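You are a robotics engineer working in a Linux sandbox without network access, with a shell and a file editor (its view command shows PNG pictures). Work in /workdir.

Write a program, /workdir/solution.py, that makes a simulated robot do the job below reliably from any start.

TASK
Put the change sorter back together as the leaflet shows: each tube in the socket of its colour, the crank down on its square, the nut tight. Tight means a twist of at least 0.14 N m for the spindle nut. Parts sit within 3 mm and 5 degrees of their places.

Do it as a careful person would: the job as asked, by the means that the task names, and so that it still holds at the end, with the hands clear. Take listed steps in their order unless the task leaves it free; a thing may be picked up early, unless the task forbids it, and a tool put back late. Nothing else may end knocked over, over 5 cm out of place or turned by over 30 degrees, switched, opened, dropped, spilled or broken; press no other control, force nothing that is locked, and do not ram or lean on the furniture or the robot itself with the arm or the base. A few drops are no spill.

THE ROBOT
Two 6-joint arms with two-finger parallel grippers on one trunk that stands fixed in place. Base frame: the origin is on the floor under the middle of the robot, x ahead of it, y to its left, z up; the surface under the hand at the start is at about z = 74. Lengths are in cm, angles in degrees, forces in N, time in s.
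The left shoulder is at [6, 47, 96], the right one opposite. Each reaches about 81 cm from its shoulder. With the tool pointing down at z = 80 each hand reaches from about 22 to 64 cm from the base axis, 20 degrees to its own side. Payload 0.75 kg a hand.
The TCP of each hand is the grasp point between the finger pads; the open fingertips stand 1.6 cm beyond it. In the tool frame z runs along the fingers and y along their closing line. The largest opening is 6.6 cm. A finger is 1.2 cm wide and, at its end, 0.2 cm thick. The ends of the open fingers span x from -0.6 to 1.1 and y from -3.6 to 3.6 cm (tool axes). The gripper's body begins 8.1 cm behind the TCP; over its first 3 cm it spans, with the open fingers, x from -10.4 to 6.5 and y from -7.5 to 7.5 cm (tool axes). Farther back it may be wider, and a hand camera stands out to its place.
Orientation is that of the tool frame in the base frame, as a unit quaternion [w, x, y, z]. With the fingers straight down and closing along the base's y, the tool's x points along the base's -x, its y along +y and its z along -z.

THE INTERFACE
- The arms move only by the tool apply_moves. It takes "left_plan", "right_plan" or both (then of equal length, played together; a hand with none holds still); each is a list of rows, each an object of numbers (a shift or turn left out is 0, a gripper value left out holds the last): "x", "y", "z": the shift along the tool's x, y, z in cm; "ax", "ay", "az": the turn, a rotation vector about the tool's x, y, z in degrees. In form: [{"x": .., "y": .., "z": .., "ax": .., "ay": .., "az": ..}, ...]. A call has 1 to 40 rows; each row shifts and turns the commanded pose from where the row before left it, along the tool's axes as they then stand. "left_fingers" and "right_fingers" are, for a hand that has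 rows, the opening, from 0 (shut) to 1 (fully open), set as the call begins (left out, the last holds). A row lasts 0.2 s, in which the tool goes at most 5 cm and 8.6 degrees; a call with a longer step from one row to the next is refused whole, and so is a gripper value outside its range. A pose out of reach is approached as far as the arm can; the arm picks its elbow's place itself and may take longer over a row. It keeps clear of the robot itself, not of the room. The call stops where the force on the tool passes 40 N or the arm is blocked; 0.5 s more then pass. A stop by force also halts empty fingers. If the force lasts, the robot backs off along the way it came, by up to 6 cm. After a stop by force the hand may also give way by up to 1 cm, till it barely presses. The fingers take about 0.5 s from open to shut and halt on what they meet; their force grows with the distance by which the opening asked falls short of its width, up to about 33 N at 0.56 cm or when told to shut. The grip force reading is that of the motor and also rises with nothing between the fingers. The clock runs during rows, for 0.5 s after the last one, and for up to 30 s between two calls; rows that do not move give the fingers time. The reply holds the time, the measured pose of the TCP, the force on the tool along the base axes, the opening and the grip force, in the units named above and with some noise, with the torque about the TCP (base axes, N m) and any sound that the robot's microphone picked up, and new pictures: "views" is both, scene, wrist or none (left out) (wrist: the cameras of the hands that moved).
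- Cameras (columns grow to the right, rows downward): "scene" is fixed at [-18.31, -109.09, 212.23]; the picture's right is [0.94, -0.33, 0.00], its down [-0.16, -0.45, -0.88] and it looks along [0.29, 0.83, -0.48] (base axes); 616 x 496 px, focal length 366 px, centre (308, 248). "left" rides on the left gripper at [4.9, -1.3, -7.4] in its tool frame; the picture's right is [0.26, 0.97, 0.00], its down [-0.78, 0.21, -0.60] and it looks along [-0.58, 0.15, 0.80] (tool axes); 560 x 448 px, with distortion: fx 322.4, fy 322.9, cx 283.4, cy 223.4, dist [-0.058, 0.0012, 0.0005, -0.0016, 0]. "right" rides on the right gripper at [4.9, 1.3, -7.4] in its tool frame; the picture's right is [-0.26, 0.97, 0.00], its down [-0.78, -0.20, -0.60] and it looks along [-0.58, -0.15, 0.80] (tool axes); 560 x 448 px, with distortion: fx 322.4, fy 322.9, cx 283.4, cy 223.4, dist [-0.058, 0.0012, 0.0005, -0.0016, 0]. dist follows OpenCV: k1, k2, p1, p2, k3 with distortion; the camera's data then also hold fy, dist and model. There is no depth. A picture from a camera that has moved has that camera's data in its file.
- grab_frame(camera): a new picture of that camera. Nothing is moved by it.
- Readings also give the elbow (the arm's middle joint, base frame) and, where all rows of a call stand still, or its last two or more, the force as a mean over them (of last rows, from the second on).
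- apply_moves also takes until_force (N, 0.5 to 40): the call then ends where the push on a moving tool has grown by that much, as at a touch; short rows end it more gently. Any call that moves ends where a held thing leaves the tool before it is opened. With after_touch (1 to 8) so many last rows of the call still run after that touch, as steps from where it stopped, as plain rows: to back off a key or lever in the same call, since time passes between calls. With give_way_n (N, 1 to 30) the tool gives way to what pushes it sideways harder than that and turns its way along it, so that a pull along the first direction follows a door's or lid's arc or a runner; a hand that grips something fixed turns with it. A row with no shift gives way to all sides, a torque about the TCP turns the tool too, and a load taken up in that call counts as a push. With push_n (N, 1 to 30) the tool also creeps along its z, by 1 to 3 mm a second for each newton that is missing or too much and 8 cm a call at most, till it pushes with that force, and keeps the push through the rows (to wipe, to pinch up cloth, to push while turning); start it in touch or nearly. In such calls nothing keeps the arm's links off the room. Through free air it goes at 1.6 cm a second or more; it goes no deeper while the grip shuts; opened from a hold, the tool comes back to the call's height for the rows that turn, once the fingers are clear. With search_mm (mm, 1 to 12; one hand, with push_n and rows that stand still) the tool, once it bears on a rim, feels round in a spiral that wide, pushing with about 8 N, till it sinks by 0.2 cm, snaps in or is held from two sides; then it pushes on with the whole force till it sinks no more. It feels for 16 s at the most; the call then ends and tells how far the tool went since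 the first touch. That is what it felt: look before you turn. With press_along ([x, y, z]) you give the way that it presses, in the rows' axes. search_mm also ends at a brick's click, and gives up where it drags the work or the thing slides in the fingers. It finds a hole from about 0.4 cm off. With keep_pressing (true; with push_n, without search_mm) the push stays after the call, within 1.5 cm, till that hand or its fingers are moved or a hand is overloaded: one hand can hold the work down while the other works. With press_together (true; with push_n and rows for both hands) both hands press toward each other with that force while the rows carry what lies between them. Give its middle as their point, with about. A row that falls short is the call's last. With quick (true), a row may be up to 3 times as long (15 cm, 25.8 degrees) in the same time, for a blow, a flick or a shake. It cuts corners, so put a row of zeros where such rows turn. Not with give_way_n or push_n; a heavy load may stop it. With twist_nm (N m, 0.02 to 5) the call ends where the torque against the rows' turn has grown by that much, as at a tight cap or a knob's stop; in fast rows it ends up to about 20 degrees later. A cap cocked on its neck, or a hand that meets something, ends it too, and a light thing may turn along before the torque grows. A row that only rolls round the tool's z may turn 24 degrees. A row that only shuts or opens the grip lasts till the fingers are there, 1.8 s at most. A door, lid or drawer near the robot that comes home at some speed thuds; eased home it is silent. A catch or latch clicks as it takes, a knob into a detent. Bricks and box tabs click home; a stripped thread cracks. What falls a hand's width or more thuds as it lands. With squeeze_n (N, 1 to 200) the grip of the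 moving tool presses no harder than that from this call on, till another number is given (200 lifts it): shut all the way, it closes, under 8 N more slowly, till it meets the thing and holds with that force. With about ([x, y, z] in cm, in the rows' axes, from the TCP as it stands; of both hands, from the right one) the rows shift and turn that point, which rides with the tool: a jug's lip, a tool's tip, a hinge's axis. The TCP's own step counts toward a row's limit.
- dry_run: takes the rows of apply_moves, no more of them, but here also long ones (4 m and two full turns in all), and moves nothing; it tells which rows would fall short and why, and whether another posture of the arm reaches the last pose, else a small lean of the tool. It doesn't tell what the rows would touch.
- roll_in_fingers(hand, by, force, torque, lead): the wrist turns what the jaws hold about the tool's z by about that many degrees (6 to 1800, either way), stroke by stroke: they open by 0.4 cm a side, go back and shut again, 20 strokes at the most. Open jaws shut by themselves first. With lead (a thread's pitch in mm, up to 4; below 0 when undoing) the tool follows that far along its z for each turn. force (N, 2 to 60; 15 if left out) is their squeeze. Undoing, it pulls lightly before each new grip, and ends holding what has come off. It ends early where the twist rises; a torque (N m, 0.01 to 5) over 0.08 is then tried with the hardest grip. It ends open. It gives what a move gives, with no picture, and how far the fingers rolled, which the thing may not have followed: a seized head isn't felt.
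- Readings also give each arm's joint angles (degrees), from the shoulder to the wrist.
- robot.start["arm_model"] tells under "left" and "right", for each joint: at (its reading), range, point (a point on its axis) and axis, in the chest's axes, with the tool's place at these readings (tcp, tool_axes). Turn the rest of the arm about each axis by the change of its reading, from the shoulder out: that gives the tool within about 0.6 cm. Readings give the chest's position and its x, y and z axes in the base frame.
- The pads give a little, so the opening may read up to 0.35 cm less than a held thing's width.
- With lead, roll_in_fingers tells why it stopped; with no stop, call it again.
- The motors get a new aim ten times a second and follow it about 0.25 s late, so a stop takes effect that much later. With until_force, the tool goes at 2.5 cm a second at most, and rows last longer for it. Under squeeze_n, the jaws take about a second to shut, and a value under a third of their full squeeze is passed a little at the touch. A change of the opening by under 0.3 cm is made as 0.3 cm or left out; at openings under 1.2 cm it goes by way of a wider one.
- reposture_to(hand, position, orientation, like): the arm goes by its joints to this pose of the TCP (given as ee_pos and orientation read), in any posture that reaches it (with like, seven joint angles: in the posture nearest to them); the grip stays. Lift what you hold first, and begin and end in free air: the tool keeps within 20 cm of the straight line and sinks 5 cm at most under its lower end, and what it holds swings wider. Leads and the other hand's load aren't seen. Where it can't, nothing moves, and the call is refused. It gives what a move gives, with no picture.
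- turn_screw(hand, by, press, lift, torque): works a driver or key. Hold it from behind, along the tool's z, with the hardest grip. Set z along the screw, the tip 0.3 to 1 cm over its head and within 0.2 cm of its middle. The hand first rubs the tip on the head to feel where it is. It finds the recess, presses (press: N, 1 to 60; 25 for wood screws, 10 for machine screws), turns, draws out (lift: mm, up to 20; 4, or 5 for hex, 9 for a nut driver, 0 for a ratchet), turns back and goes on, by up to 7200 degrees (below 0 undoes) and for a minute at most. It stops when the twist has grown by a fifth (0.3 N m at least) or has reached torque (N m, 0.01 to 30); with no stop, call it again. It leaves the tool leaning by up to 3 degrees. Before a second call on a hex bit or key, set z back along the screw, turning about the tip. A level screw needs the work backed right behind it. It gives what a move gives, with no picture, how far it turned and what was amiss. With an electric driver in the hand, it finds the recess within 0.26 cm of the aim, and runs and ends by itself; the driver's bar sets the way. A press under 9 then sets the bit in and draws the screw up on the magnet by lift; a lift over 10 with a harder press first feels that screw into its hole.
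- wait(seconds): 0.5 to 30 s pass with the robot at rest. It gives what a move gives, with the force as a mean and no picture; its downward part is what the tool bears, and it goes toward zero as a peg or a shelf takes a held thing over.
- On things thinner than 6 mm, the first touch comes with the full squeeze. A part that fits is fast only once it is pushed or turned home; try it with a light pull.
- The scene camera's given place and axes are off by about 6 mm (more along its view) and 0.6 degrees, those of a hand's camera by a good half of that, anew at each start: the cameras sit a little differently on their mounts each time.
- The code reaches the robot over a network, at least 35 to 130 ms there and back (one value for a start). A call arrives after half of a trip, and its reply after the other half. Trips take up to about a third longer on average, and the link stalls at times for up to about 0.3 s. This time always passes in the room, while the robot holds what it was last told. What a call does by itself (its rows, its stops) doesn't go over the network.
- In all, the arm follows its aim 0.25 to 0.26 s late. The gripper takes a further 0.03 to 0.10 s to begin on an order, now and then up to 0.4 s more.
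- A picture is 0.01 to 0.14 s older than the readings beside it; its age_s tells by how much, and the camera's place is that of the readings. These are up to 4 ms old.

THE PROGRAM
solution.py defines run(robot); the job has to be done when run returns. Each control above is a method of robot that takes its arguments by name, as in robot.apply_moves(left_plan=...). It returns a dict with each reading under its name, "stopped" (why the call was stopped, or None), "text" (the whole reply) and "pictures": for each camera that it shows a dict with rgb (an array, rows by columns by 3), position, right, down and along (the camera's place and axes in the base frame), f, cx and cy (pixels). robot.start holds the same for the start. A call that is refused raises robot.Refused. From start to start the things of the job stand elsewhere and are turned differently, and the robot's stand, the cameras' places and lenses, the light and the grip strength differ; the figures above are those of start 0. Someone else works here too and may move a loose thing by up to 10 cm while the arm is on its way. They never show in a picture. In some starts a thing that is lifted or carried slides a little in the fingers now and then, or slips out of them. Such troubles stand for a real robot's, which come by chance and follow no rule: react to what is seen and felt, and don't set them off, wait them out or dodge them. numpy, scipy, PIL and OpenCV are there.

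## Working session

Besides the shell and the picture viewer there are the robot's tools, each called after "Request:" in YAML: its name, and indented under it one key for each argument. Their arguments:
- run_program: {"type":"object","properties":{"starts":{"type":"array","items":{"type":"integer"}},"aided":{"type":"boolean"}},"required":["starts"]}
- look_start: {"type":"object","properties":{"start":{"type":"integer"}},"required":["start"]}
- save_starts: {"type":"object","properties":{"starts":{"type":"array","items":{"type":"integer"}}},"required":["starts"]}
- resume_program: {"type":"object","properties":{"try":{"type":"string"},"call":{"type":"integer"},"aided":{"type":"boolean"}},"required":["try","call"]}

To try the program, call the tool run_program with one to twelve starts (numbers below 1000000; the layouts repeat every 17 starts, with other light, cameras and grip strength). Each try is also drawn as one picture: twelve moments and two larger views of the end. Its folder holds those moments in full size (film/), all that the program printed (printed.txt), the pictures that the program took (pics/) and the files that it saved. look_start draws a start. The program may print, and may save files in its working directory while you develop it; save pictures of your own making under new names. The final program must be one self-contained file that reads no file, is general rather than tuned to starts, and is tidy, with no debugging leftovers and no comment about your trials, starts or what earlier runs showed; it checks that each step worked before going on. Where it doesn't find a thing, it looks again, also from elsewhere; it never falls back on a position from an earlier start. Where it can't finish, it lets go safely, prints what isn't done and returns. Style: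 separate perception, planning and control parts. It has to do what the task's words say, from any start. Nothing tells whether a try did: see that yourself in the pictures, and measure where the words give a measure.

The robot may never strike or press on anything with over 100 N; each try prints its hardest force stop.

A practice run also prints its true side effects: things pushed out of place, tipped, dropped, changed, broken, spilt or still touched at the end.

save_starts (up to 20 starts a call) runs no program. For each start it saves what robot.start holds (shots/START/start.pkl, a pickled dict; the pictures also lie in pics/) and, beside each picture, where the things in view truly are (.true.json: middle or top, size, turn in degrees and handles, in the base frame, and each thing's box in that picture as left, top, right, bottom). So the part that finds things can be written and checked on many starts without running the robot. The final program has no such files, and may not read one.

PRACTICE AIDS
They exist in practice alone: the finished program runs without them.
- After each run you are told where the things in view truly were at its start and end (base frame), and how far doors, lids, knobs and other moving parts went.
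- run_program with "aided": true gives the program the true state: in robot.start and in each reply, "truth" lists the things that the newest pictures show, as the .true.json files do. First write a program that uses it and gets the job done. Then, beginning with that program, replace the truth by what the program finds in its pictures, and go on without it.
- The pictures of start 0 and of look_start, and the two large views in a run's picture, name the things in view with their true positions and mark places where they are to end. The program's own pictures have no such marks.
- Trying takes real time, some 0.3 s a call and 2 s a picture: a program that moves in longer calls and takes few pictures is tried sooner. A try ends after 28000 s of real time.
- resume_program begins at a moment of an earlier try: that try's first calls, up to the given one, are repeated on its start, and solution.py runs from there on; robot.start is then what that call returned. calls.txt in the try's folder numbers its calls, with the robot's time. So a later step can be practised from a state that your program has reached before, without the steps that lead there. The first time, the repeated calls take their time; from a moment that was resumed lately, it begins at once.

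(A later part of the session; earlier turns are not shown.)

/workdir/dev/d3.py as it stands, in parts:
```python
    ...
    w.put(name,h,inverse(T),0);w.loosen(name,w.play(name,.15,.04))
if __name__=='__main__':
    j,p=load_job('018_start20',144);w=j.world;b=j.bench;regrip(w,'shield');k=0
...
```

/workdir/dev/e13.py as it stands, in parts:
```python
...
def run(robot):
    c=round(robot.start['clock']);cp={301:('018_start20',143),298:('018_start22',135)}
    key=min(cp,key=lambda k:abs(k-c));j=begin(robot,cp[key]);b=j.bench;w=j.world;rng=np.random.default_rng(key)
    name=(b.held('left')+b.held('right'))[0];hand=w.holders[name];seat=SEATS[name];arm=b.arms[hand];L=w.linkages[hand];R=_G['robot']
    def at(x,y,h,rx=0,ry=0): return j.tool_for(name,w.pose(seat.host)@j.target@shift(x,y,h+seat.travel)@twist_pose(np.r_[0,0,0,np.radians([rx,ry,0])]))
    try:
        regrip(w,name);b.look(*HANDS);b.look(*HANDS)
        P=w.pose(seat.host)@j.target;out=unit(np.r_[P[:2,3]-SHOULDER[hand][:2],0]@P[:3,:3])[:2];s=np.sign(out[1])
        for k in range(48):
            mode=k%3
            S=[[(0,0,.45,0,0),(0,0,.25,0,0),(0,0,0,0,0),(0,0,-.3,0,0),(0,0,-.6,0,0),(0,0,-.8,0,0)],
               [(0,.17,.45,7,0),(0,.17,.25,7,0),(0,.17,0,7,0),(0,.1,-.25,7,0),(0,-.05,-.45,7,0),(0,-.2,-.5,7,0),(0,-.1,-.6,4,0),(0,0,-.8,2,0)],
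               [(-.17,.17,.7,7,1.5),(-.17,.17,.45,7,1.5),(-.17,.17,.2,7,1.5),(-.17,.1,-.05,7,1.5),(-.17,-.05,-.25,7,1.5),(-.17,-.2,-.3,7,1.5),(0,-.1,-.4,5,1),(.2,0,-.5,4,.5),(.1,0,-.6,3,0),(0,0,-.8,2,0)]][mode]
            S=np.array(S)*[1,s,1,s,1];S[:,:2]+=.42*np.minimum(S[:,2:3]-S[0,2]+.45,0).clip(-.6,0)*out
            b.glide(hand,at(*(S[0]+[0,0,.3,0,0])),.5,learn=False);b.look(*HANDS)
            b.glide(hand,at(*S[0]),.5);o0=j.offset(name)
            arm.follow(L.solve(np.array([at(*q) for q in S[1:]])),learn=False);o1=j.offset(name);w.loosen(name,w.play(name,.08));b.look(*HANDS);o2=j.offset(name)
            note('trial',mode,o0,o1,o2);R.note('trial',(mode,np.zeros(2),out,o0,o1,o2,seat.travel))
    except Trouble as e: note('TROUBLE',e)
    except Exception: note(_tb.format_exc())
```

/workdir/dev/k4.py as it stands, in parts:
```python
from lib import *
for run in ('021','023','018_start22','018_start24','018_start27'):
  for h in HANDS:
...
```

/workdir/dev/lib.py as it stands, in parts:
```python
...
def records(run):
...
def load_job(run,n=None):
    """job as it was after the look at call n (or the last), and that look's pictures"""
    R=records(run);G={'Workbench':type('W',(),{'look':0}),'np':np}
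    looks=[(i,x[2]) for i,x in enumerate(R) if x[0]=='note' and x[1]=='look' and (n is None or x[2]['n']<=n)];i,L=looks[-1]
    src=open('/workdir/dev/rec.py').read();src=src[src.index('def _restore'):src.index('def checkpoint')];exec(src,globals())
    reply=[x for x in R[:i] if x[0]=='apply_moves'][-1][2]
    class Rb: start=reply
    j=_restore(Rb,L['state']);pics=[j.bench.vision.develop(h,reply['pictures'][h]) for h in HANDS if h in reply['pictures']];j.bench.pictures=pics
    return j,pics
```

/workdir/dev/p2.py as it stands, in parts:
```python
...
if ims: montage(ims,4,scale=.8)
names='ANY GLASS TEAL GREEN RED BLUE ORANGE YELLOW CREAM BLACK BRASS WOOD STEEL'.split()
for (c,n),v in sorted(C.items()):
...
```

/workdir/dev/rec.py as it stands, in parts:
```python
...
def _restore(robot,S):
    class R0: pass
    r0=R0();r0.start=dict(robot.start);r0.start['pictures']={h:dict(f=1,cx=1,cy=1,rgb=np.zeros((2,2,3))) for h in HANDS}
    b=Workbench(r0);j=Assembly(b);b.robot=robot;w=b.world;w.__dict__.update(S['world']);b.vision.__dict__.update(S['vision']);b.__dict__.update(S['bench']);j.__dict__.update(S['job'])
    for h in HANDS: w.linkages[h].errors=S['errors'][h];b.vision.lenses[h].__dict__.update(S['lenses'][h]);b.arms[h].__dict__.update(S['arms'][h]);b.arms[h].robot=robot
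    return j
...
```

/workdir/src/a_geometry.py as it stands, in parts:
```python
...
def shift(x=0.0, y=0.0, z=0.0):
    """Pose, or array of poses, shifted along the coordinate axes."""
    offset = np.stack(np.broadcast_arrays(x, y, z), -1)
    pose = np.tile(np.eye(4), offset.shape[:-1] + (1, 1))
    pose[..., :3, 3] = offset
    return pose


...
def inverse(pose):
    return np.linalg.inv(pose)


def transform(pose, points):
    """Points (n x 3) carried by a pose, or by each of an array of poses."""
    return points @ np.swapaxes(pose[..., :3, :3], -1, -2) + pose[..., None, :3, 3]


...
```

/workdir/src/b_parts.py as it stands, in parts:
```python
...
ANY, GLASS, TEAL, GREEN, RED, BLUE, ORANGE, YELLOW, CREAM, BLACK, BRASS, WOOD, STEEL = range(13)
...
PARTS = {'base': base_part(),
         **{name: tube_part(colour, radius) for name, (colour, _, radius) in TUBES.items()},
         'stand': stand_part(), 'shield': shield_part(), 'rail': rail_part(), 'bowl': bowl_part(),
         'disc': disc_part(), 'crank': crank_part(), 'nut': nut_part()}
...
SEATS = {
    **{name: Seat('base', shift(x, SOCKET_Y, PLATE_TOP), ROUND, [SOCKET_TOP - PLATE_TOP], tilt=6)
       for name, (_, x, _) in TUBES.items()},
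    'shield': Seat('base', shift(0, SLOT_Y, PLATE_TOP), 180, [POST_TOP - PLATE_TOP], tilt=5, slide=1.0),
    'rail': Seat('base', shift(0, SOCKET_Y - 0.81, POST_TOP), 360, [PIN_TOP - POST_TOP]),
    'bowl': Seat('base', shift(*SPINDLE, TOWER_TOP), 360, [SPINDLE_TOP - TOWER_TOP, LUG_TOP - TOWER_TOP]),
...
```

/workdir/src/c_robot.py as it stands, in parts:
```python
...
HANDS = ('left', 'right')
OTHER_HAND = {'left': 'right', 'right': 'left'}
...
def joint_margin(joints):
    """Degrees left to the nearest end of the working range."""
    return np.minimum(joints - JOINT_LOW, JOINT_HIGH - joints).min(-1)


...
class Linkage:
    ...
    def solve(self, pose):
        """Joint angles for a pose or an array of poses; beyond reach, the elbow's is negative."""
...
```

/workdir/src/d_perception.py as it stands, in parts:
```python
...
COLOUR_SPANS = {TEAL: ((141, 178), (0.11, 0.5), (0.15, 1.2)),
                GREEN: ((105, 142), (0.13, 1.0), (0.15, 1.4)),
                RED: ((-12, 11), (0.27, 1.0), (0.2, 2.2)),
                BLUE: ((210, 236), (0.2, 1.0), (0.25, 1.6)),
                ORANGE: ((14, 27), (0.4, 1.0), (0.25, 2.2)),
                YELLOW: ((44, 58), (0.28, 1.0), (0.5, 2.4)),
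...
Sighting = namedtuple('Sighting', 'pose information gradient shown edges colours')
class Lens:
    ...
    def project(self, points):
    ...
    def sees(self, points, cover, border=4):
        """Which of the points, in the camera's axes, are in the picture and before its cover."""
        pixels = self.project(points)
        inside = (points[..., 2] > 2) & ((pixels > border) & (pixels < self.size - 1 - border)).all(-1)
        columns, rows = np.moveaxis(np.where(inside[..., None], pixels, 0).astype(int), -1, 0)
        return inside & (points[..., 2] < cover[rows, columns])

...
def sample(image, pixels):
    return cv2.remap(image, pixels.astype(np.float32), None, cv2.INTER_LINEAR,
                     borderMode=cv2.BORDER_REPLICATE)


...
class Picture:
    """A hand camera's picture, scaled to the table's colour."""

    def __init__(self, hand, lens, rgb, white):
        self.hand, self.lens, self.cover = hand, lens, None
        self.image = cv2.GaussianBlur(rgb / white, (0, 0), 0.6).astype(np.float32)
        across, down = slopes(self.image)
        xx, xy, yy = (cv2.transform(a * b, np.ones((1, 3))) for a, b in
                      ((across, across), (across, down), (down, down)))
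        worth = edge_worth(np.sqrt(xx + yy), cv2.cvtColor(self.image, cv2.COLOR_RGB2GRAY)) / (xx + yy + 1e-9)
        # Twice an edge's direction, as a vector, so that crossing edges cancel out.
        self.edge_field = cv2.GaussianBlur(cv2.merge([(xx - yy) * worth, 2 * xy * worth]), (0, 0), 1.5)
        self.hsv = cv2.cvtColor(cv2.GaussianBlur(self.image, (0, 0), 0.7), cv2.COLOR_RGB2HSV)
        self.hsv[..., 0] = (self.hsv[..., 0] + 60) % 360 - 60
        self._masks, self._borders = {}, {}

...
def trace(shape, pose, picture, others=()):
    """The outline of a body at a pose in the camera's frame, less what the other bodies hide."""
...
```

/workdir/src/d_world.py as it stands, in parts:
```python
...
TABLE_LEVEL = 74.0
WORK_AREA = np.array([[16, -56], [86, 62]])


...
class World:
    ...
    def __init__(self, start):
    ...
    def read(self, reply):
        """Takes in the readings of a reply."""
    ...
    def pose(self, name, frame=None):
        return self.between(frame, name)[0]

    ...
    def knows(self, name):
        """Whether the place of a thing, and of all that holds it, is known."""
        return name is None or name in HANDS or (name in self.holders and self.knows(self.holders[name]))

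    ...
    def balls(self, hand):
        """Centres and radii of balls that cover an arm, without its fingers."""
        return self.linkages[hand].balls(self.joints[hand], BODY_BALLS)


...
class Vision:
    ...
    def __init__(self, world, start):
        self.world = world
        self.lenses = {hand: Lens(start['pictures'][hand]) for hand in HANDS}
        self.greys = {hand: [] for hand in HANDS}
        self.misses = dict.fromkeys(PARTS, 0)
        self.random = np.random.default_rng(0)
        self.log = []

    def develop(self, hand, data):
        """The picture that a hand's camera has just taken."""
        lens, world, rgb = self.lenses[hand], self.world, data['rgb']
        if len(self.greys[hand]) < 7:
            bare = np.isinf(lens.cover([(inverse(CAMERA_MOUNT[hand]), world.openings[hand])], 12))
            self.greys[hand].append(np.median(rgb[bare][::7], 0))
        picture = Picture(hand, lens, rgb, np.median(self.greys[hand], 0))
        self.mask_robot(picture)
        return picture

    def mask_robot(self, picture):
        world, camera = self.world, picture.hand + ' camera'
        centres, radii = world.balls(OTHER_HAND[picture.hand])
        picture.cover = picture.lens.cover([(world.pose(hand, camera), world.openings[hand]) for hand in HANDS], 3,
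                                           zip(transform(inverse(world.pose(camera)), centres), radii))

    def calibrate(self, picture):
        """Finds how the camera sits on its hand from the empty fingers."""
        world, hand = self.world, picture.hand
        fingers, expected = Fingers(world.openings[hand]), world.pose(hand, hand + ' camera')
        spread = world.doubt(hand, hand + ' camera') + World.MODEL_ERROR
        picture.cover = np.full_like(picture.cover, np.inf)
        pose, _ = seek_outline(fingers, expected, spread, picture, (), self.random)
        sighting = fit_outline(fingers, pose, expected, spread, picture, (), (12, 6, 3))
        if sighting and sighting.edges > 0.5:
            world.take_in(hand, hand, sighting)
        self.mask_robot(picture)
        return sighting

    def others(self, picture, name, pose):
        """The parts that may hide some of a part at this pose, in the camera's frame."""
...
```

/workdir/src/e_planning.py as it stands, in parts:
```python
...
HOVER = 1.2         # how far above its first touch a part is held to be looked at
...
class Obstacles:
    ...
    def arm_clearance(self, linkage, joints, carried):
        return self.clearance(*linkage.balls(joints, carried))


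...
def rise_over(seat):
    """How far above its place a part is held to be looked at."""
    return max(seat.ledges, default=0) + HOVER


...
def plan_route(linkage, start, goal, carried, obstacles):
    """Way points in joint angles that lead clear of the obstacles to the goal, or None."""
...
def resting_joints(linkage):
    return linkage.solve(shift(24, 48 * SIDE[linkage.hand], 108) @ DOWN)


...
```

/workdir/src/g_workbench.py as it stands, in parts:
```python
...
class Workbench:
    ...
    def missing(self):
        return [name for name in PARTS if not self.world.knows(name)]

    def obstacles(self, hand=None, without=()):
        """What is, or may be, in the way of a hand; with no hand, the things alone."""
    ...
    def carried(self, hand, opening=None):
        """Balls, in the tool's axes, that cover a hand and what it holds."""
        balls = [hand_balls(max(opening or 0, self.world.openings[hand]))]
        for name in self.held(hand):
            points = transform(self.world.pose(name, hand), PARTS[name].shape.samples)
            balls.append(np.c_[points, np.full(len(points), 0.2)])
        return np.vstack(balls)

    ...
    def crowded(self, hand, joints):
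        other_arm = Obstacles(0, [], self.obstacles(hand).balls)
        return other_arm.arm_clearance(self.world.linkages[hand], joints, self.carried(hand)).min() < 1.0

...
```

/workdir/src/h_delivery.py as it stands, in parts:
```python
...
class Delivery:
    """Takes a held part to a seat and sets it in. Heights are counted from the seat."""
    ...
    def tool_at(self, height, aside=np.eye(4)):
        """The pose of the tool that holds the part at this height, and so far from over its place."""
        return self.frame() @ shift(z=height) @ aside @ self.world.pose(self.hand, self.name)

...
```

View /workdir/v/a.png

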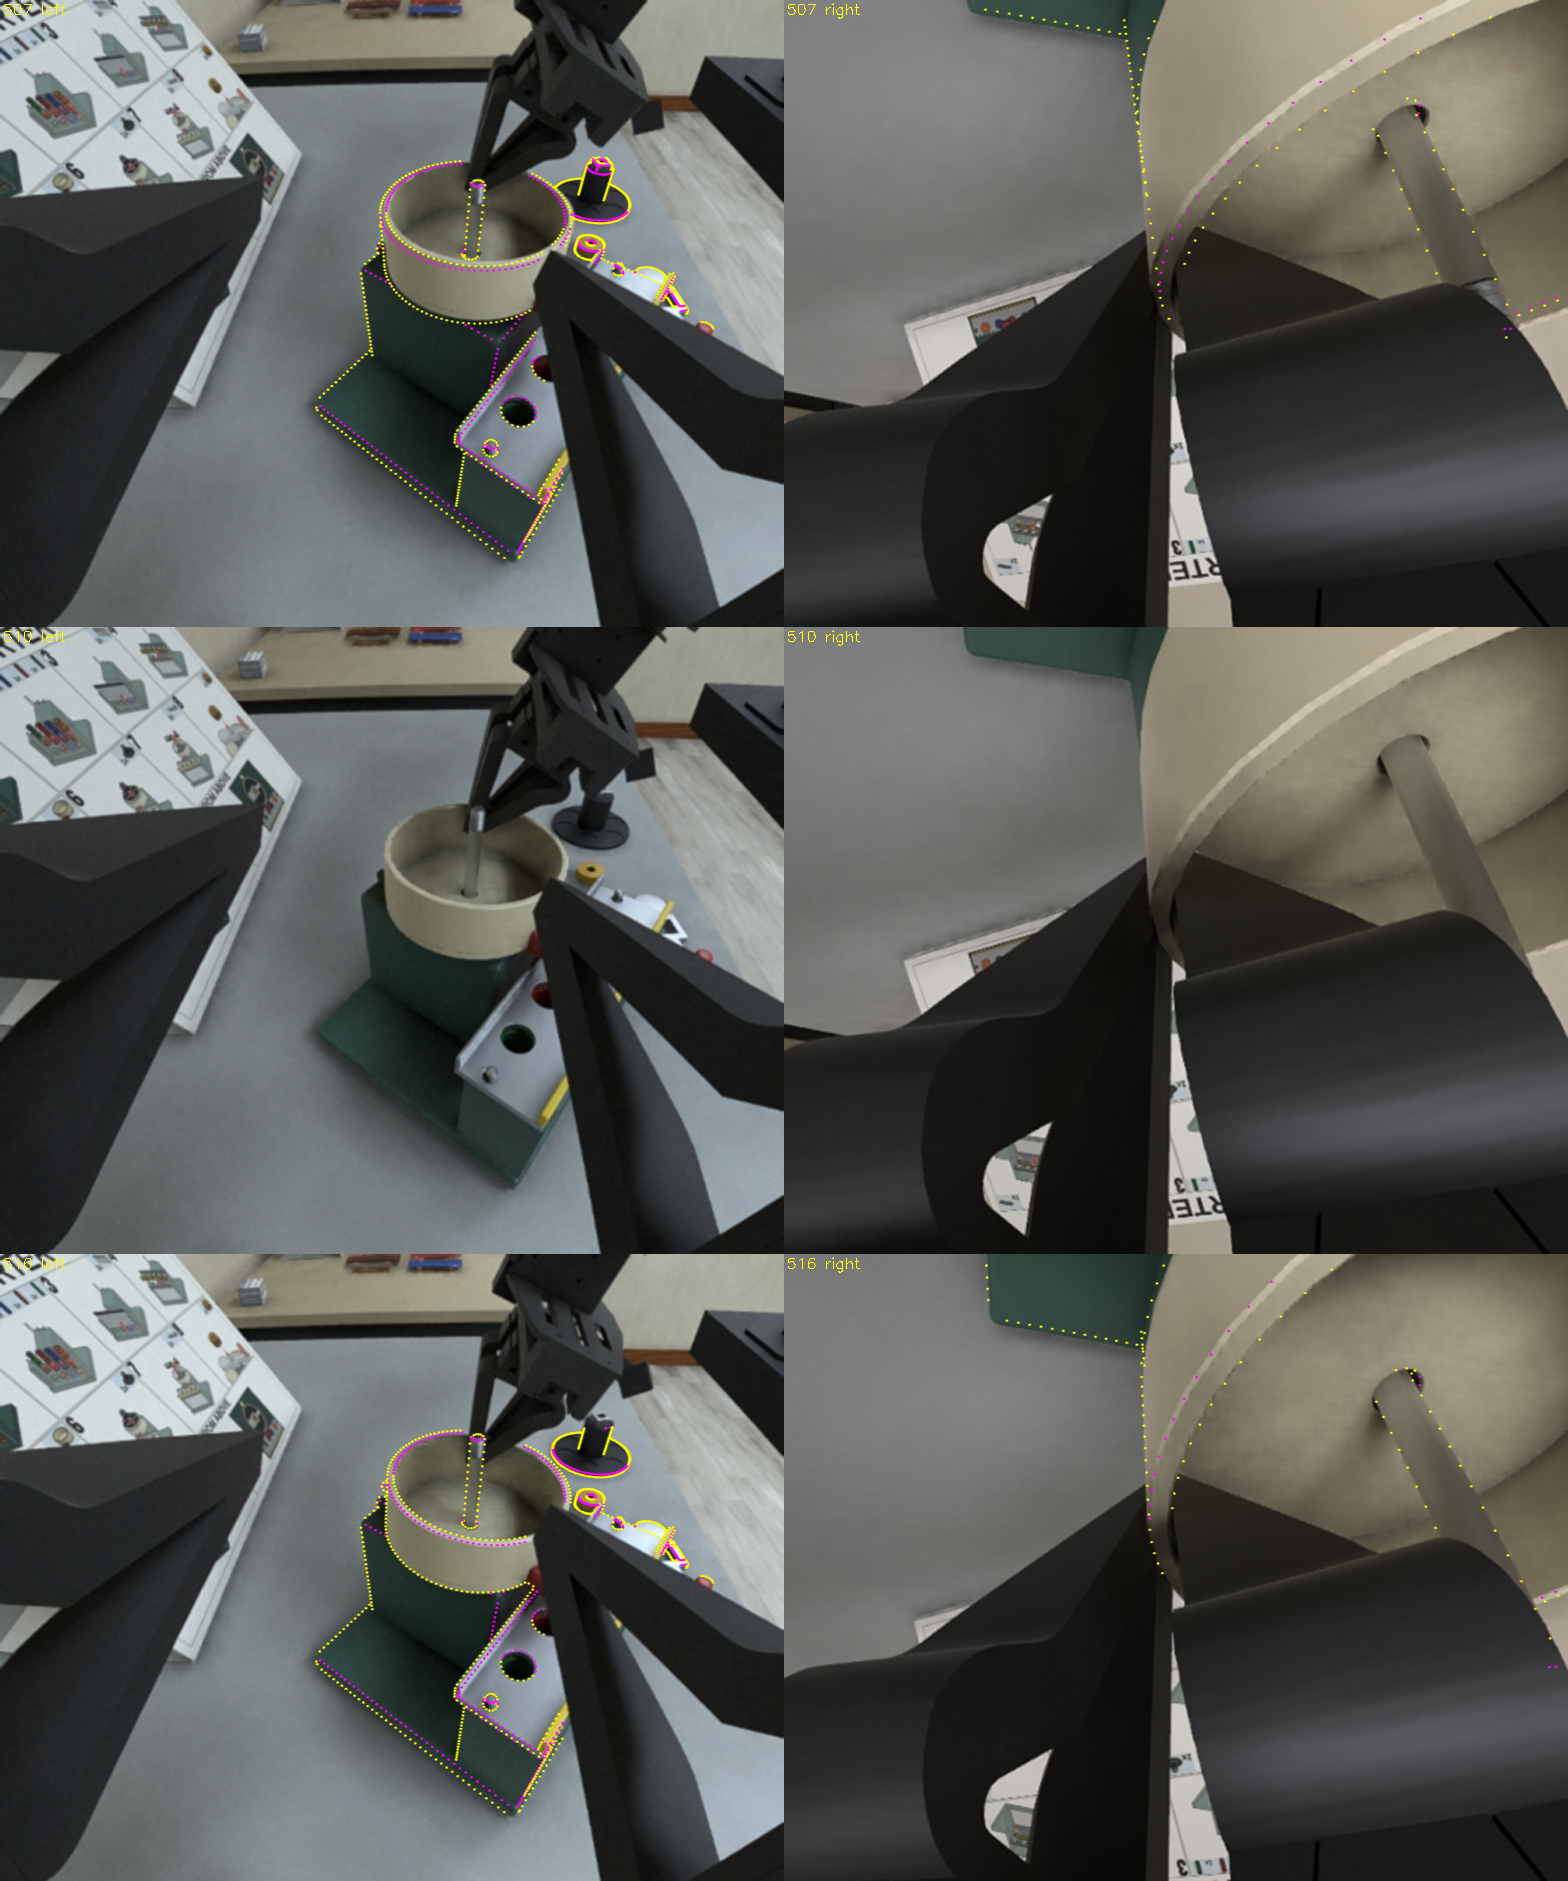

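```bash
cd /workdir/dev && cat > g1.py <<'EOF'
from lib import *
j,p=load_job('024_start42',476);w=j.world;b=j.bench;print(b.arms['right'].joints, joint_margin(b.arms['right'].joints), w.linkages['right'].solve(w.pose('right')))
for n in (465,468,470,472): print(n,load_job('024_start42',n)[0].bench.arms['right'].joints)
R=[x for x in records('024_start42') if x[0]!='note'];print([(i,R[i][2]['right_gripper_width'],R[i][2]['right_gripper_force']) for i in list(range(493,560,4))+[557,558,559]])
R=[x for x in records('024_start37') if x[0]!='note'];print([(i,R[i][2]['left_gripper_width'],R[i][2]['left_gripper_force']) for i in range(135,145)])
j,p=load_job('024_start44',116);w=j.world;b=j.bench;L=w.linkages['left'];ob=b.obstacles('left');c=b.carried('left');q=b.arms['left'].joints
print('here',q,ob.arm_clearance(L,q,c),b.missing())
for up in (0,1,2,3,5,7,12):
    qq=L.solve(shift(z=up)@w.pose('left'));print(up,qq,ob.arm_clearance(L,qq,c))
EOF
python3 g1.py; grep -E "^ *(10[5-9]|11[0-9]) " ../runs/024_start44/log.txt
```

```text
[36.46 52.81 40.01 -5.98 64.1  14.6 ] 17.1939411144225 [36.46 52.81 40.01 -5.98 64.1  14.6 ]
465 [36.7  48.33 30.59 -6.81 72.26 14.1 ]
468 [36.55 50.81 33.87 -6.41 70.18 14.1 ]
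470 [36.57 50.02 39.49 -6.41 64.57 15.  ]
472 [36.47 51.09 41.3  -6.3  62.91 15.  ]
[(493, 2.6, 0.1), (497, 0.21, 33.3), (501, 0.21, 32.8), (505, 0.21, 32.8), (509, 0.19, 33.2), (513, 0.19, 32.9), (517, 0.17, 32.9), (521, 0.17, 32.6), (525, 0.17, 32.8), (529, 0.15, 33.2), (533, 0.15, 32.9), (537, 0.17, 32.9), (541, 0.15, 33.5), (545, 0.15, 33.0), (549, 0.17, 32.6), (553, 0.17, 33.1), (557, 0.17, 33.3), (557, 0.17, 33.3), (558, 0.17, 32.9), (559, 0.17, 32.8)]
[(135, 3.2, 0.0), (136, 3.22, 1.1), (137, 0.34, 30.7), (138, 0.0, 22.2), (139, 0.0, 22.6), (140, 0.0, 22.4), (141, 0.0, 22.5), (142, 0.0, 22.0), (143, 6.59, 0.0), (144, 6.59, 0.0)]
here [-21.73  35.6   78.54 -21.9   54.93  73.9 ] 1.6733874427646196 []
0 [-21.73  35.6   78.54 -21.9   54.93  73.9 ] 1.6734188410034996
1 [-21.73  34.8   77.91 -21.58  56.28  73.32] 2.6677940522517267
2 [-21.73  34.04  77.21 -21.28  57.65  72.74] 3.0
3 [-21.73  33.33  76.44 -20.99  59.06  72.17] 3.0
5 [-21.73  32.04  74.67 -20.46  61.95  71.04] 3.0
7 [-21.73  30.95  72.59 -19.99  64.96  69.94] 3.0
12 [-21.73  29.21  65.84 -19.07  73.05  67.19] 3.0
110  265 grip shield 0.29 0.40 [-0.02 0.00 0.08 | -0.0 0.0 0.0]
112  268 delivery shield base 0.57
112  268 trouble no way to the seat of the shield
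114  270 delivery shield base 0.57
114  270 trouble no way to the seat of the shield
116  273 delivery shield base 0.57
116  273 trouble no way to the seat of the shield
118  275 delivery shield base 0.57
118  275 trouble no way to the seat of the shield
```

```bash
cd /workdir/dev && cat >> lib.py <<'EOF'
def note(*a): print(*[np.r_[x[:3],np.degrees(x[3:])] if isinstance(x,np.ndarray) and x.shape==(6,) else x for x in a])
def checkpoint(*a): pass
EOF
cat > g1.py <<'EOF'
from lib import *
j,p=load_job('024_start44',116);w=j.world;b=j.bench;L=w.linkages['left'];ob=b.obstacles('left');c=b.carried('left');q=b.arms['left'].joints
d=Delivery(b,'shield',SEATS['shield']);hover=rise_over(d.seat)
stops=L.solve(np.array([d.tool_at(hover+r) for r in np.arange(HOVER,11)]));print(np.c_[stops,b.obstacles(without=['shield']).arm_clearance(L,stops,c),ob.arm_clearance(L,stops,c)])
print(b.arms['right'].joints,resting_joints(w.linkages['right']),b.crowded('left',stops[0]))
R=w.linkages['right'];print(b.obstacles('right').arm_clearance(R,b.arms['right'].joints,b.carried('right')))
print(plan_route(R,b.arms['right'].joints,resting_joints(R),b.carried('right'),b.obstacles('right')))
print(plan_route(L,q,stops[2],c,ob))
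EOF
python3 g1.py
```

```text
delivery shield base 0.5720630634819187
[[-48.88  43.    48.96 -13.17  72.51  40.43   2.2   -7.43]
 [-48.88  42.95  47.13 -13.07  74.35  40.05   2.92  -6.67]
 [-48.88  43.02  45.11 -12.98  76.27  39.66   3.    -7.59]
 [-48.88  43.21  42.85 -12.9   78.3   39.25   3.    -8.19]
 [-48.88  43.55  40.3  -12.83  80.47  38.82   3.    -7.67]
 [-48.88  44.08  37.39 -12.77  82.8   38.36   3.    -7.12]
 [-48.88  44.88  33.96 -12.73  85.38  37.86   3.    -8.08]
 [-48.88  46.08  29.75 -12.71  88.34  37.28   3.    -8.6 ]
 [-48.88  48.07  23.97 -12.73  92.06  36.56   3.    -7.78]
 [-48.88  53.36  -9.64 -12.88  99.07  35.19   3.    -3.06]]
[ 56.9   48.    46.51 -13.79  73.62  54.7 ] [ -3.72 -33.65 116.82   0.83  96.56  -4.99] True
3.0
[array([ 56.9 ,  48.  ,  46.51, -13.79,  73.62,  54.7 ]), array([ -3.72, -33.65, 116.82,   0.83,  96.56,  -4.99]), array([ -3.72, -33.65, 116.82,   0.83,  96.56,  -4.99])]
None
```

```bash
cd /workdir && python3 - <<'EOF'
p='src/d_world.py';s=open(p).read()
old=s[s.index('    def develop(self'):s.index('    def calibrate(self')]
new='''    def develop(self, hand, data):
        """The picture that a hand's camera has just taken, by the table's colour in its first ones."""
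        lens, rgb, greys, cover = self.lenses[hand], data['rgb'], self.greys[hand], self.cover(hand)
        if len(greys) < 5:
            spots = transform(self.world.pose('table', hand + ' camera'), TABLE_SPOTS[TABLE_SPOTS[:, 0] < 68])
            spots = spots[lens.sees(spots, cover) & (np.linalg.norm(spots, axis=1) > 22)]
            if len(spots) > 25:
                greys.append(np.median(sample(cv2.blur(rgb, (5, 5)), lens.project(spots)[None])[0], 0))
        return Picture(hand, lens, rgb, np.median(greys or rgb[np.isinf(cover)], 0), cover)

    def cover(self, hand):
        """Depth of the robot at each pixel of a hand's camera."""
        world, camera = self.world, hand + ' camera'
        centres, radii = world.balls(OTHER_HAND[hand])
        return self.lenses[hand].cover([(world.pose(each, camera), world.openings[each]) for each in HANDS], 3,
                                       zip(transform(inverse(world.pose(camera)), centres), radii))

'''
s=s.replace(old,new).replace("        self.mask_robot(picture)\n        return sighting","        picture.cover = self.cover(hand)")
s=s.replace("WORK_AREA = np.array([[16, -56], [86, 62]])","WORK_AREA = np.array([[16, -56], [86, 62]])\nTABLE_SPOTS = np.array([(x, y, 0) for x in np.arange(25, 82, 3.0) for y in np.arange(-52, 58, 3.0)])")
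open(p,'w').write(s)
p='src/d_perception.py';s=open(p).read()
s=s.replace("""    def __init__(self, hand, lens, rgb, white):
        self.hand, self.lens, self.cover = hand, lens, None""","""    def __init__(self, hand, lens, rgb, white, cover):
        self.hand, self.lens, self.cover = hand, lens, cover""")
open(p,'w').write(s)
EOF
cd dev; cat > w2.py <<'EOF'
from lib import *
src=open('/workdir/dev/rec.py').read();exec(src[src.index('def _restore'):src.index('def checkpoint')],globals())
def relooks(run,every=1,hi=1e9):
    R=records(run);greys={h:[] for h in HANDS};k=0
    for x in R:
        if x[0]=='apply_moves': last=x[2]
        if x[0]=='note' and x[1]=='look' and x[2]['n']<hi:
            k+=1
            if k%every and k>12: continue
            class Rb: start=last
            j=_restore(Rb,x[2]['state']);j.bench.vision.greys=greys
            yield x[2],j,[j.bench.vision.develop(h,last['pictures'][h]) for h in HANDS if h in last['pictures']]
if __name__=='__main__':
  S={}
  for run,hi in [('024_start37',128),('024_start39',999),('024_start42',557),('024_start44',120),('018_start20',140),('018_start22',170),('018_start24',170),('018_start27',130)]:
    for L,j,pics in relooks(run,3,hi):
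        for p in pics:
            for h,n,s in L['log']:
                s=Sighting(*s)
                if h==p.hand and s.edges>.66 and s.shown>.25 and j.world.knows(n):
                    t=trace(PARTS[n].shape,s.pose,p,j.bench.vision.others(p,n,s.pose));v=sample(p.hsv,(t.pixels-2.2*t.normals)[None])[0]
                    for c in set(t.colours)&set(COLOUR_SPANS):
                        if (t.colours==c).sum()>12: S.setdefault(int(c),[]).append(v[t.colours==c][::max(1,(t.colours==c).sum()//30)])
    print(run,{h:np.array(j.bench.vision.greys[h]).astype(int).tolist() for h in HANDS},flush=True)
  pickle.dump(S,open('hsv.pkl','wb'))
  N='ANY GLASS TEAL GREEN RED BLUE ORANGE YELLOW CREAM BLACK BRASS WOOD STEEL'.split()
  for c,v in S.items():
    M=np.array([np.median(x,0) for x in v]);A=np.vstack(v);lo,hi=np.array(COLOUR_SPANS[c]).T;fr=np.array([((x>=lo)&(x<=hi)).all(1).mean() for x in v])
    print(N[c],len(v),COLOUR_SPANS[c],'match pct',np.percentile(fr,[1,5,20,50]))
    for i in range(3): print('    med',np.percentile(M[:,i],[0,2,50,98,100]),'all',np.percentile(A[:,i],[3,10,90,97]))
EOF
python3 w2.py
```

```text
024_start37 {'left': [[162, 148, 130], [165, 152, 134], [179, 165, 141], [167, 152, 134], [156, 132, 110]], 'right': [[166, 162, 143], [160, 156, 139], [163, 159, 142], [160, 156, 139], [153, 140, 125]]}
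024_start39 {'left': [[136, 129, 118], [160, 153, 141], [153, 146, 135], [149, 143, 132], [172, 167, 156]], 'right': [[118, 114, 104], [127, 123, 114], [115, 110, 102], [118, 114, 107], [97, 92, 85]]}
024_start42 {'left': [[119, 119, 119], [129, 126, 126], [138, 141, 143], [149, 149, 150], [89, 79, 59]], 'right': [[130, 129, 127], [136, 134, 131], [135, 133, 130], [137, 135, 132], [137, 85, 64]]}
024_start44 {'left': [[105, 97, 92], [136, 129, 121], [135, 131, 123], [139, 132, 125], [145, 139, 131]], 'right': [[122, 113, 104], [129, 121, 110], [134, 125, 114], [139, 131, 120], [98, 92, 83]]}
018_start20 {'left': [[117, 115, 109], [125, 127, 121], [119, 118, 112], [114, 117, 111], [115, 115, 108]], 'right': [[153, 148, 138], [147, 142, 133], [151, 147, 137], [152, 147, 138], [120, 113, 105]]}
018_start22 {'left': [[125, 110, 93], [143, 129, 110], [135, 121, 103], [141, 126, 108], [150, 127, 109]], 'right': [[112, 104, 88], [124, 115, 99], [123, 113, 98], [112, 103, 88], [70, 76, 62]]}
018_start24 {'left': [[140, 129, 117], [136, 126, 114], [143, 133, 122], [135, 122, 110], [149, 139, 128]], 'right': [[140, 128, 112], [157, 144, 128], [144, 132, 117], [161, 148, 131], [47, 53, 41]]}
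018_start27 {'left': [[129, 123, 117], [154, 152, 145], [154, 153, 147], [161, 160, 154], [147, 146, 139]], 'right': [[158, 160, 148], [136, 138, 128], [147, 150, 142], [153, 156, 147], [146, 149, 137]]}
BLACK 138 ((-60, 300), (0.0, 0.3), (0.0, 0.58)) match pct [0.38 0.78 0.9  1.  ]
    med [ 18.05  22.87  49.88 224.09 228.12] all [ -5.35  19.12 224.1  244.91]
    med [0.01 0.02 0.06 0.27 0.31] all [0.01 0.02 0.19 0.28]
    med [0.21 0.22 0.36 0.51 0.72] all [0.18 0.22 0.51 0.6 ]
TEAL 70 ((141, 178), (0.11, 0.5), (0.15, 1.2)) match pct [0.5  0.64 0.79 0.94]
    med [142.26 148.3  159.89 165.28 168.43] all [106.54 141.66 168.67 172.42]
    med [0.16 0.17 0.23 0.27 0.28] all [0.11 0.15 0.31 0.36]
    med [0.38 0.38 0.49 0.68 0.76] all [0.25 0.31 0.73 0.84]
RED 244 ((-12, 11), (0.27, 1.0), (0.2, 2.2)) match pct [0.48 0.77 0.92 1.  ]
    med [-2.1  -0.36  2.46  5.46 11.14] all [-3.99 -0.46  6.08 11.09]
    med [0.21 0.4  0.58 0.69 0.71] all [0.31 0.39 0.69 0.74]
    med [0.26 0.45 0.72 1.01 1.16] all [0.31 0.47 1.05 1.25]
BLUE 142 ((210, 236), (0.2, 1.0), (0.25, 1.6)) match pct [0.28 0.41 0.73 0.95]
    med [214.4  217.24 222.42 244.03 252.98] all [206.6  218.36 231.54 250.08]
    med [0.24 0.3  0.49 0.66 0.68] all [0.21 0.28 0.66 0.71]
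    med [0.13 0.24 0.67 0.98 1.02] all [0.17 0.34 0.99 1.14]
ORANGE 186 ((14, 27), (0.4, 1.0), (0.25, 2.2)) match pct [0.43 0.57 0.82 0.94]
    med [18.17 19.76 23.77 25.82 26.58] all [17.63 19.69 26.17 29.69]
    med [0.22 0.45 0.68 0.76 0.77] all [0.34 0.45 0.78 0.82]
    med [0.22 0.4  0.85 1.28 1.39] all [0.31 0.43 1.25 1.4 ]
GREEN 119 ((105, 142), (0.13, 1.0), (0.15, 1.4)) match pct [0.3  0.57 0.84 0.95]
    med [ 24.17 116.22 133.12 141.11 146.69] all [ 90.6  114.24 139.25 143.26]
    med [0.14 0.21 0.39 0.53 0.67] all [0.16 0.22 0.51 0.57]
    med [0.24 0.28 0.49 0.77 0.85] all [0.21 0.28 0.78 0.9 ]
YELLOW 72 ((44, 58), (0.28, 1.0), (0.5, 2.4)) match pct [0.6  0.84 0.96 1.  ]
    med [45.22 45.69 49.85 51.98 52.18] all [44.76 47.22 51.69 52.35]
    med [0.3  0.38 0.51 0.66 0.7 ] all [0.32 0.4  0.64 0.7 ]
    med [0.63 0.82 1.37 1.78 1.78] all [0.64 0.9  1.61 1.77]
CREAM 100 ((35, 55), (0.1, 0.32), (0.5, 1.8)) match pct [0.63 0.73 0.85 0.98]
    med [39.68 40.16 44.74 50.86 53.09] all [38.08 41.13 49.94 53.56]
    med [0.12 0.13 0.16 0.21 0.22] all [0.11 0.13 0.22 0.25]
    med [0.8  0.89 1.21 1.42 1.55] all [0.57 0.83 1.4  1.5 ]
BRASS 77 ((34, 56), (0.38, 1.0), (0.3, 2.4)) match pct [0.38 0.42 0.97 1.  ]
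    med [38.82 39.02 42.31 67.47 72.29] all [38.63 39.42 47.42 68.92]
    med [0.2  0.24 0.57 0.66 0.67] all [0.23 0.46 0.65 0.67]
    med [0.54 0.56 1.06 1.77 1.87] all [0.46 0.52 1.65 1.84]
WOOD 40 ((26, 35), (0.27, 0.62), (0.5, 1.8)) match pct [0.64 0.74 0.86 0.9 ]
    med [28.11 28.41 29.94 31.26 31.39] all [26.66 28.03 31.86 34.56]
    med [0.31 0.33 0.47 0.5  0.51] all [0.21 0.28 0.55 0.61]
    med [0.65 0.67 0.88 1.13 1.15] all [0.53 0.59 1.12 1.2 ]
```

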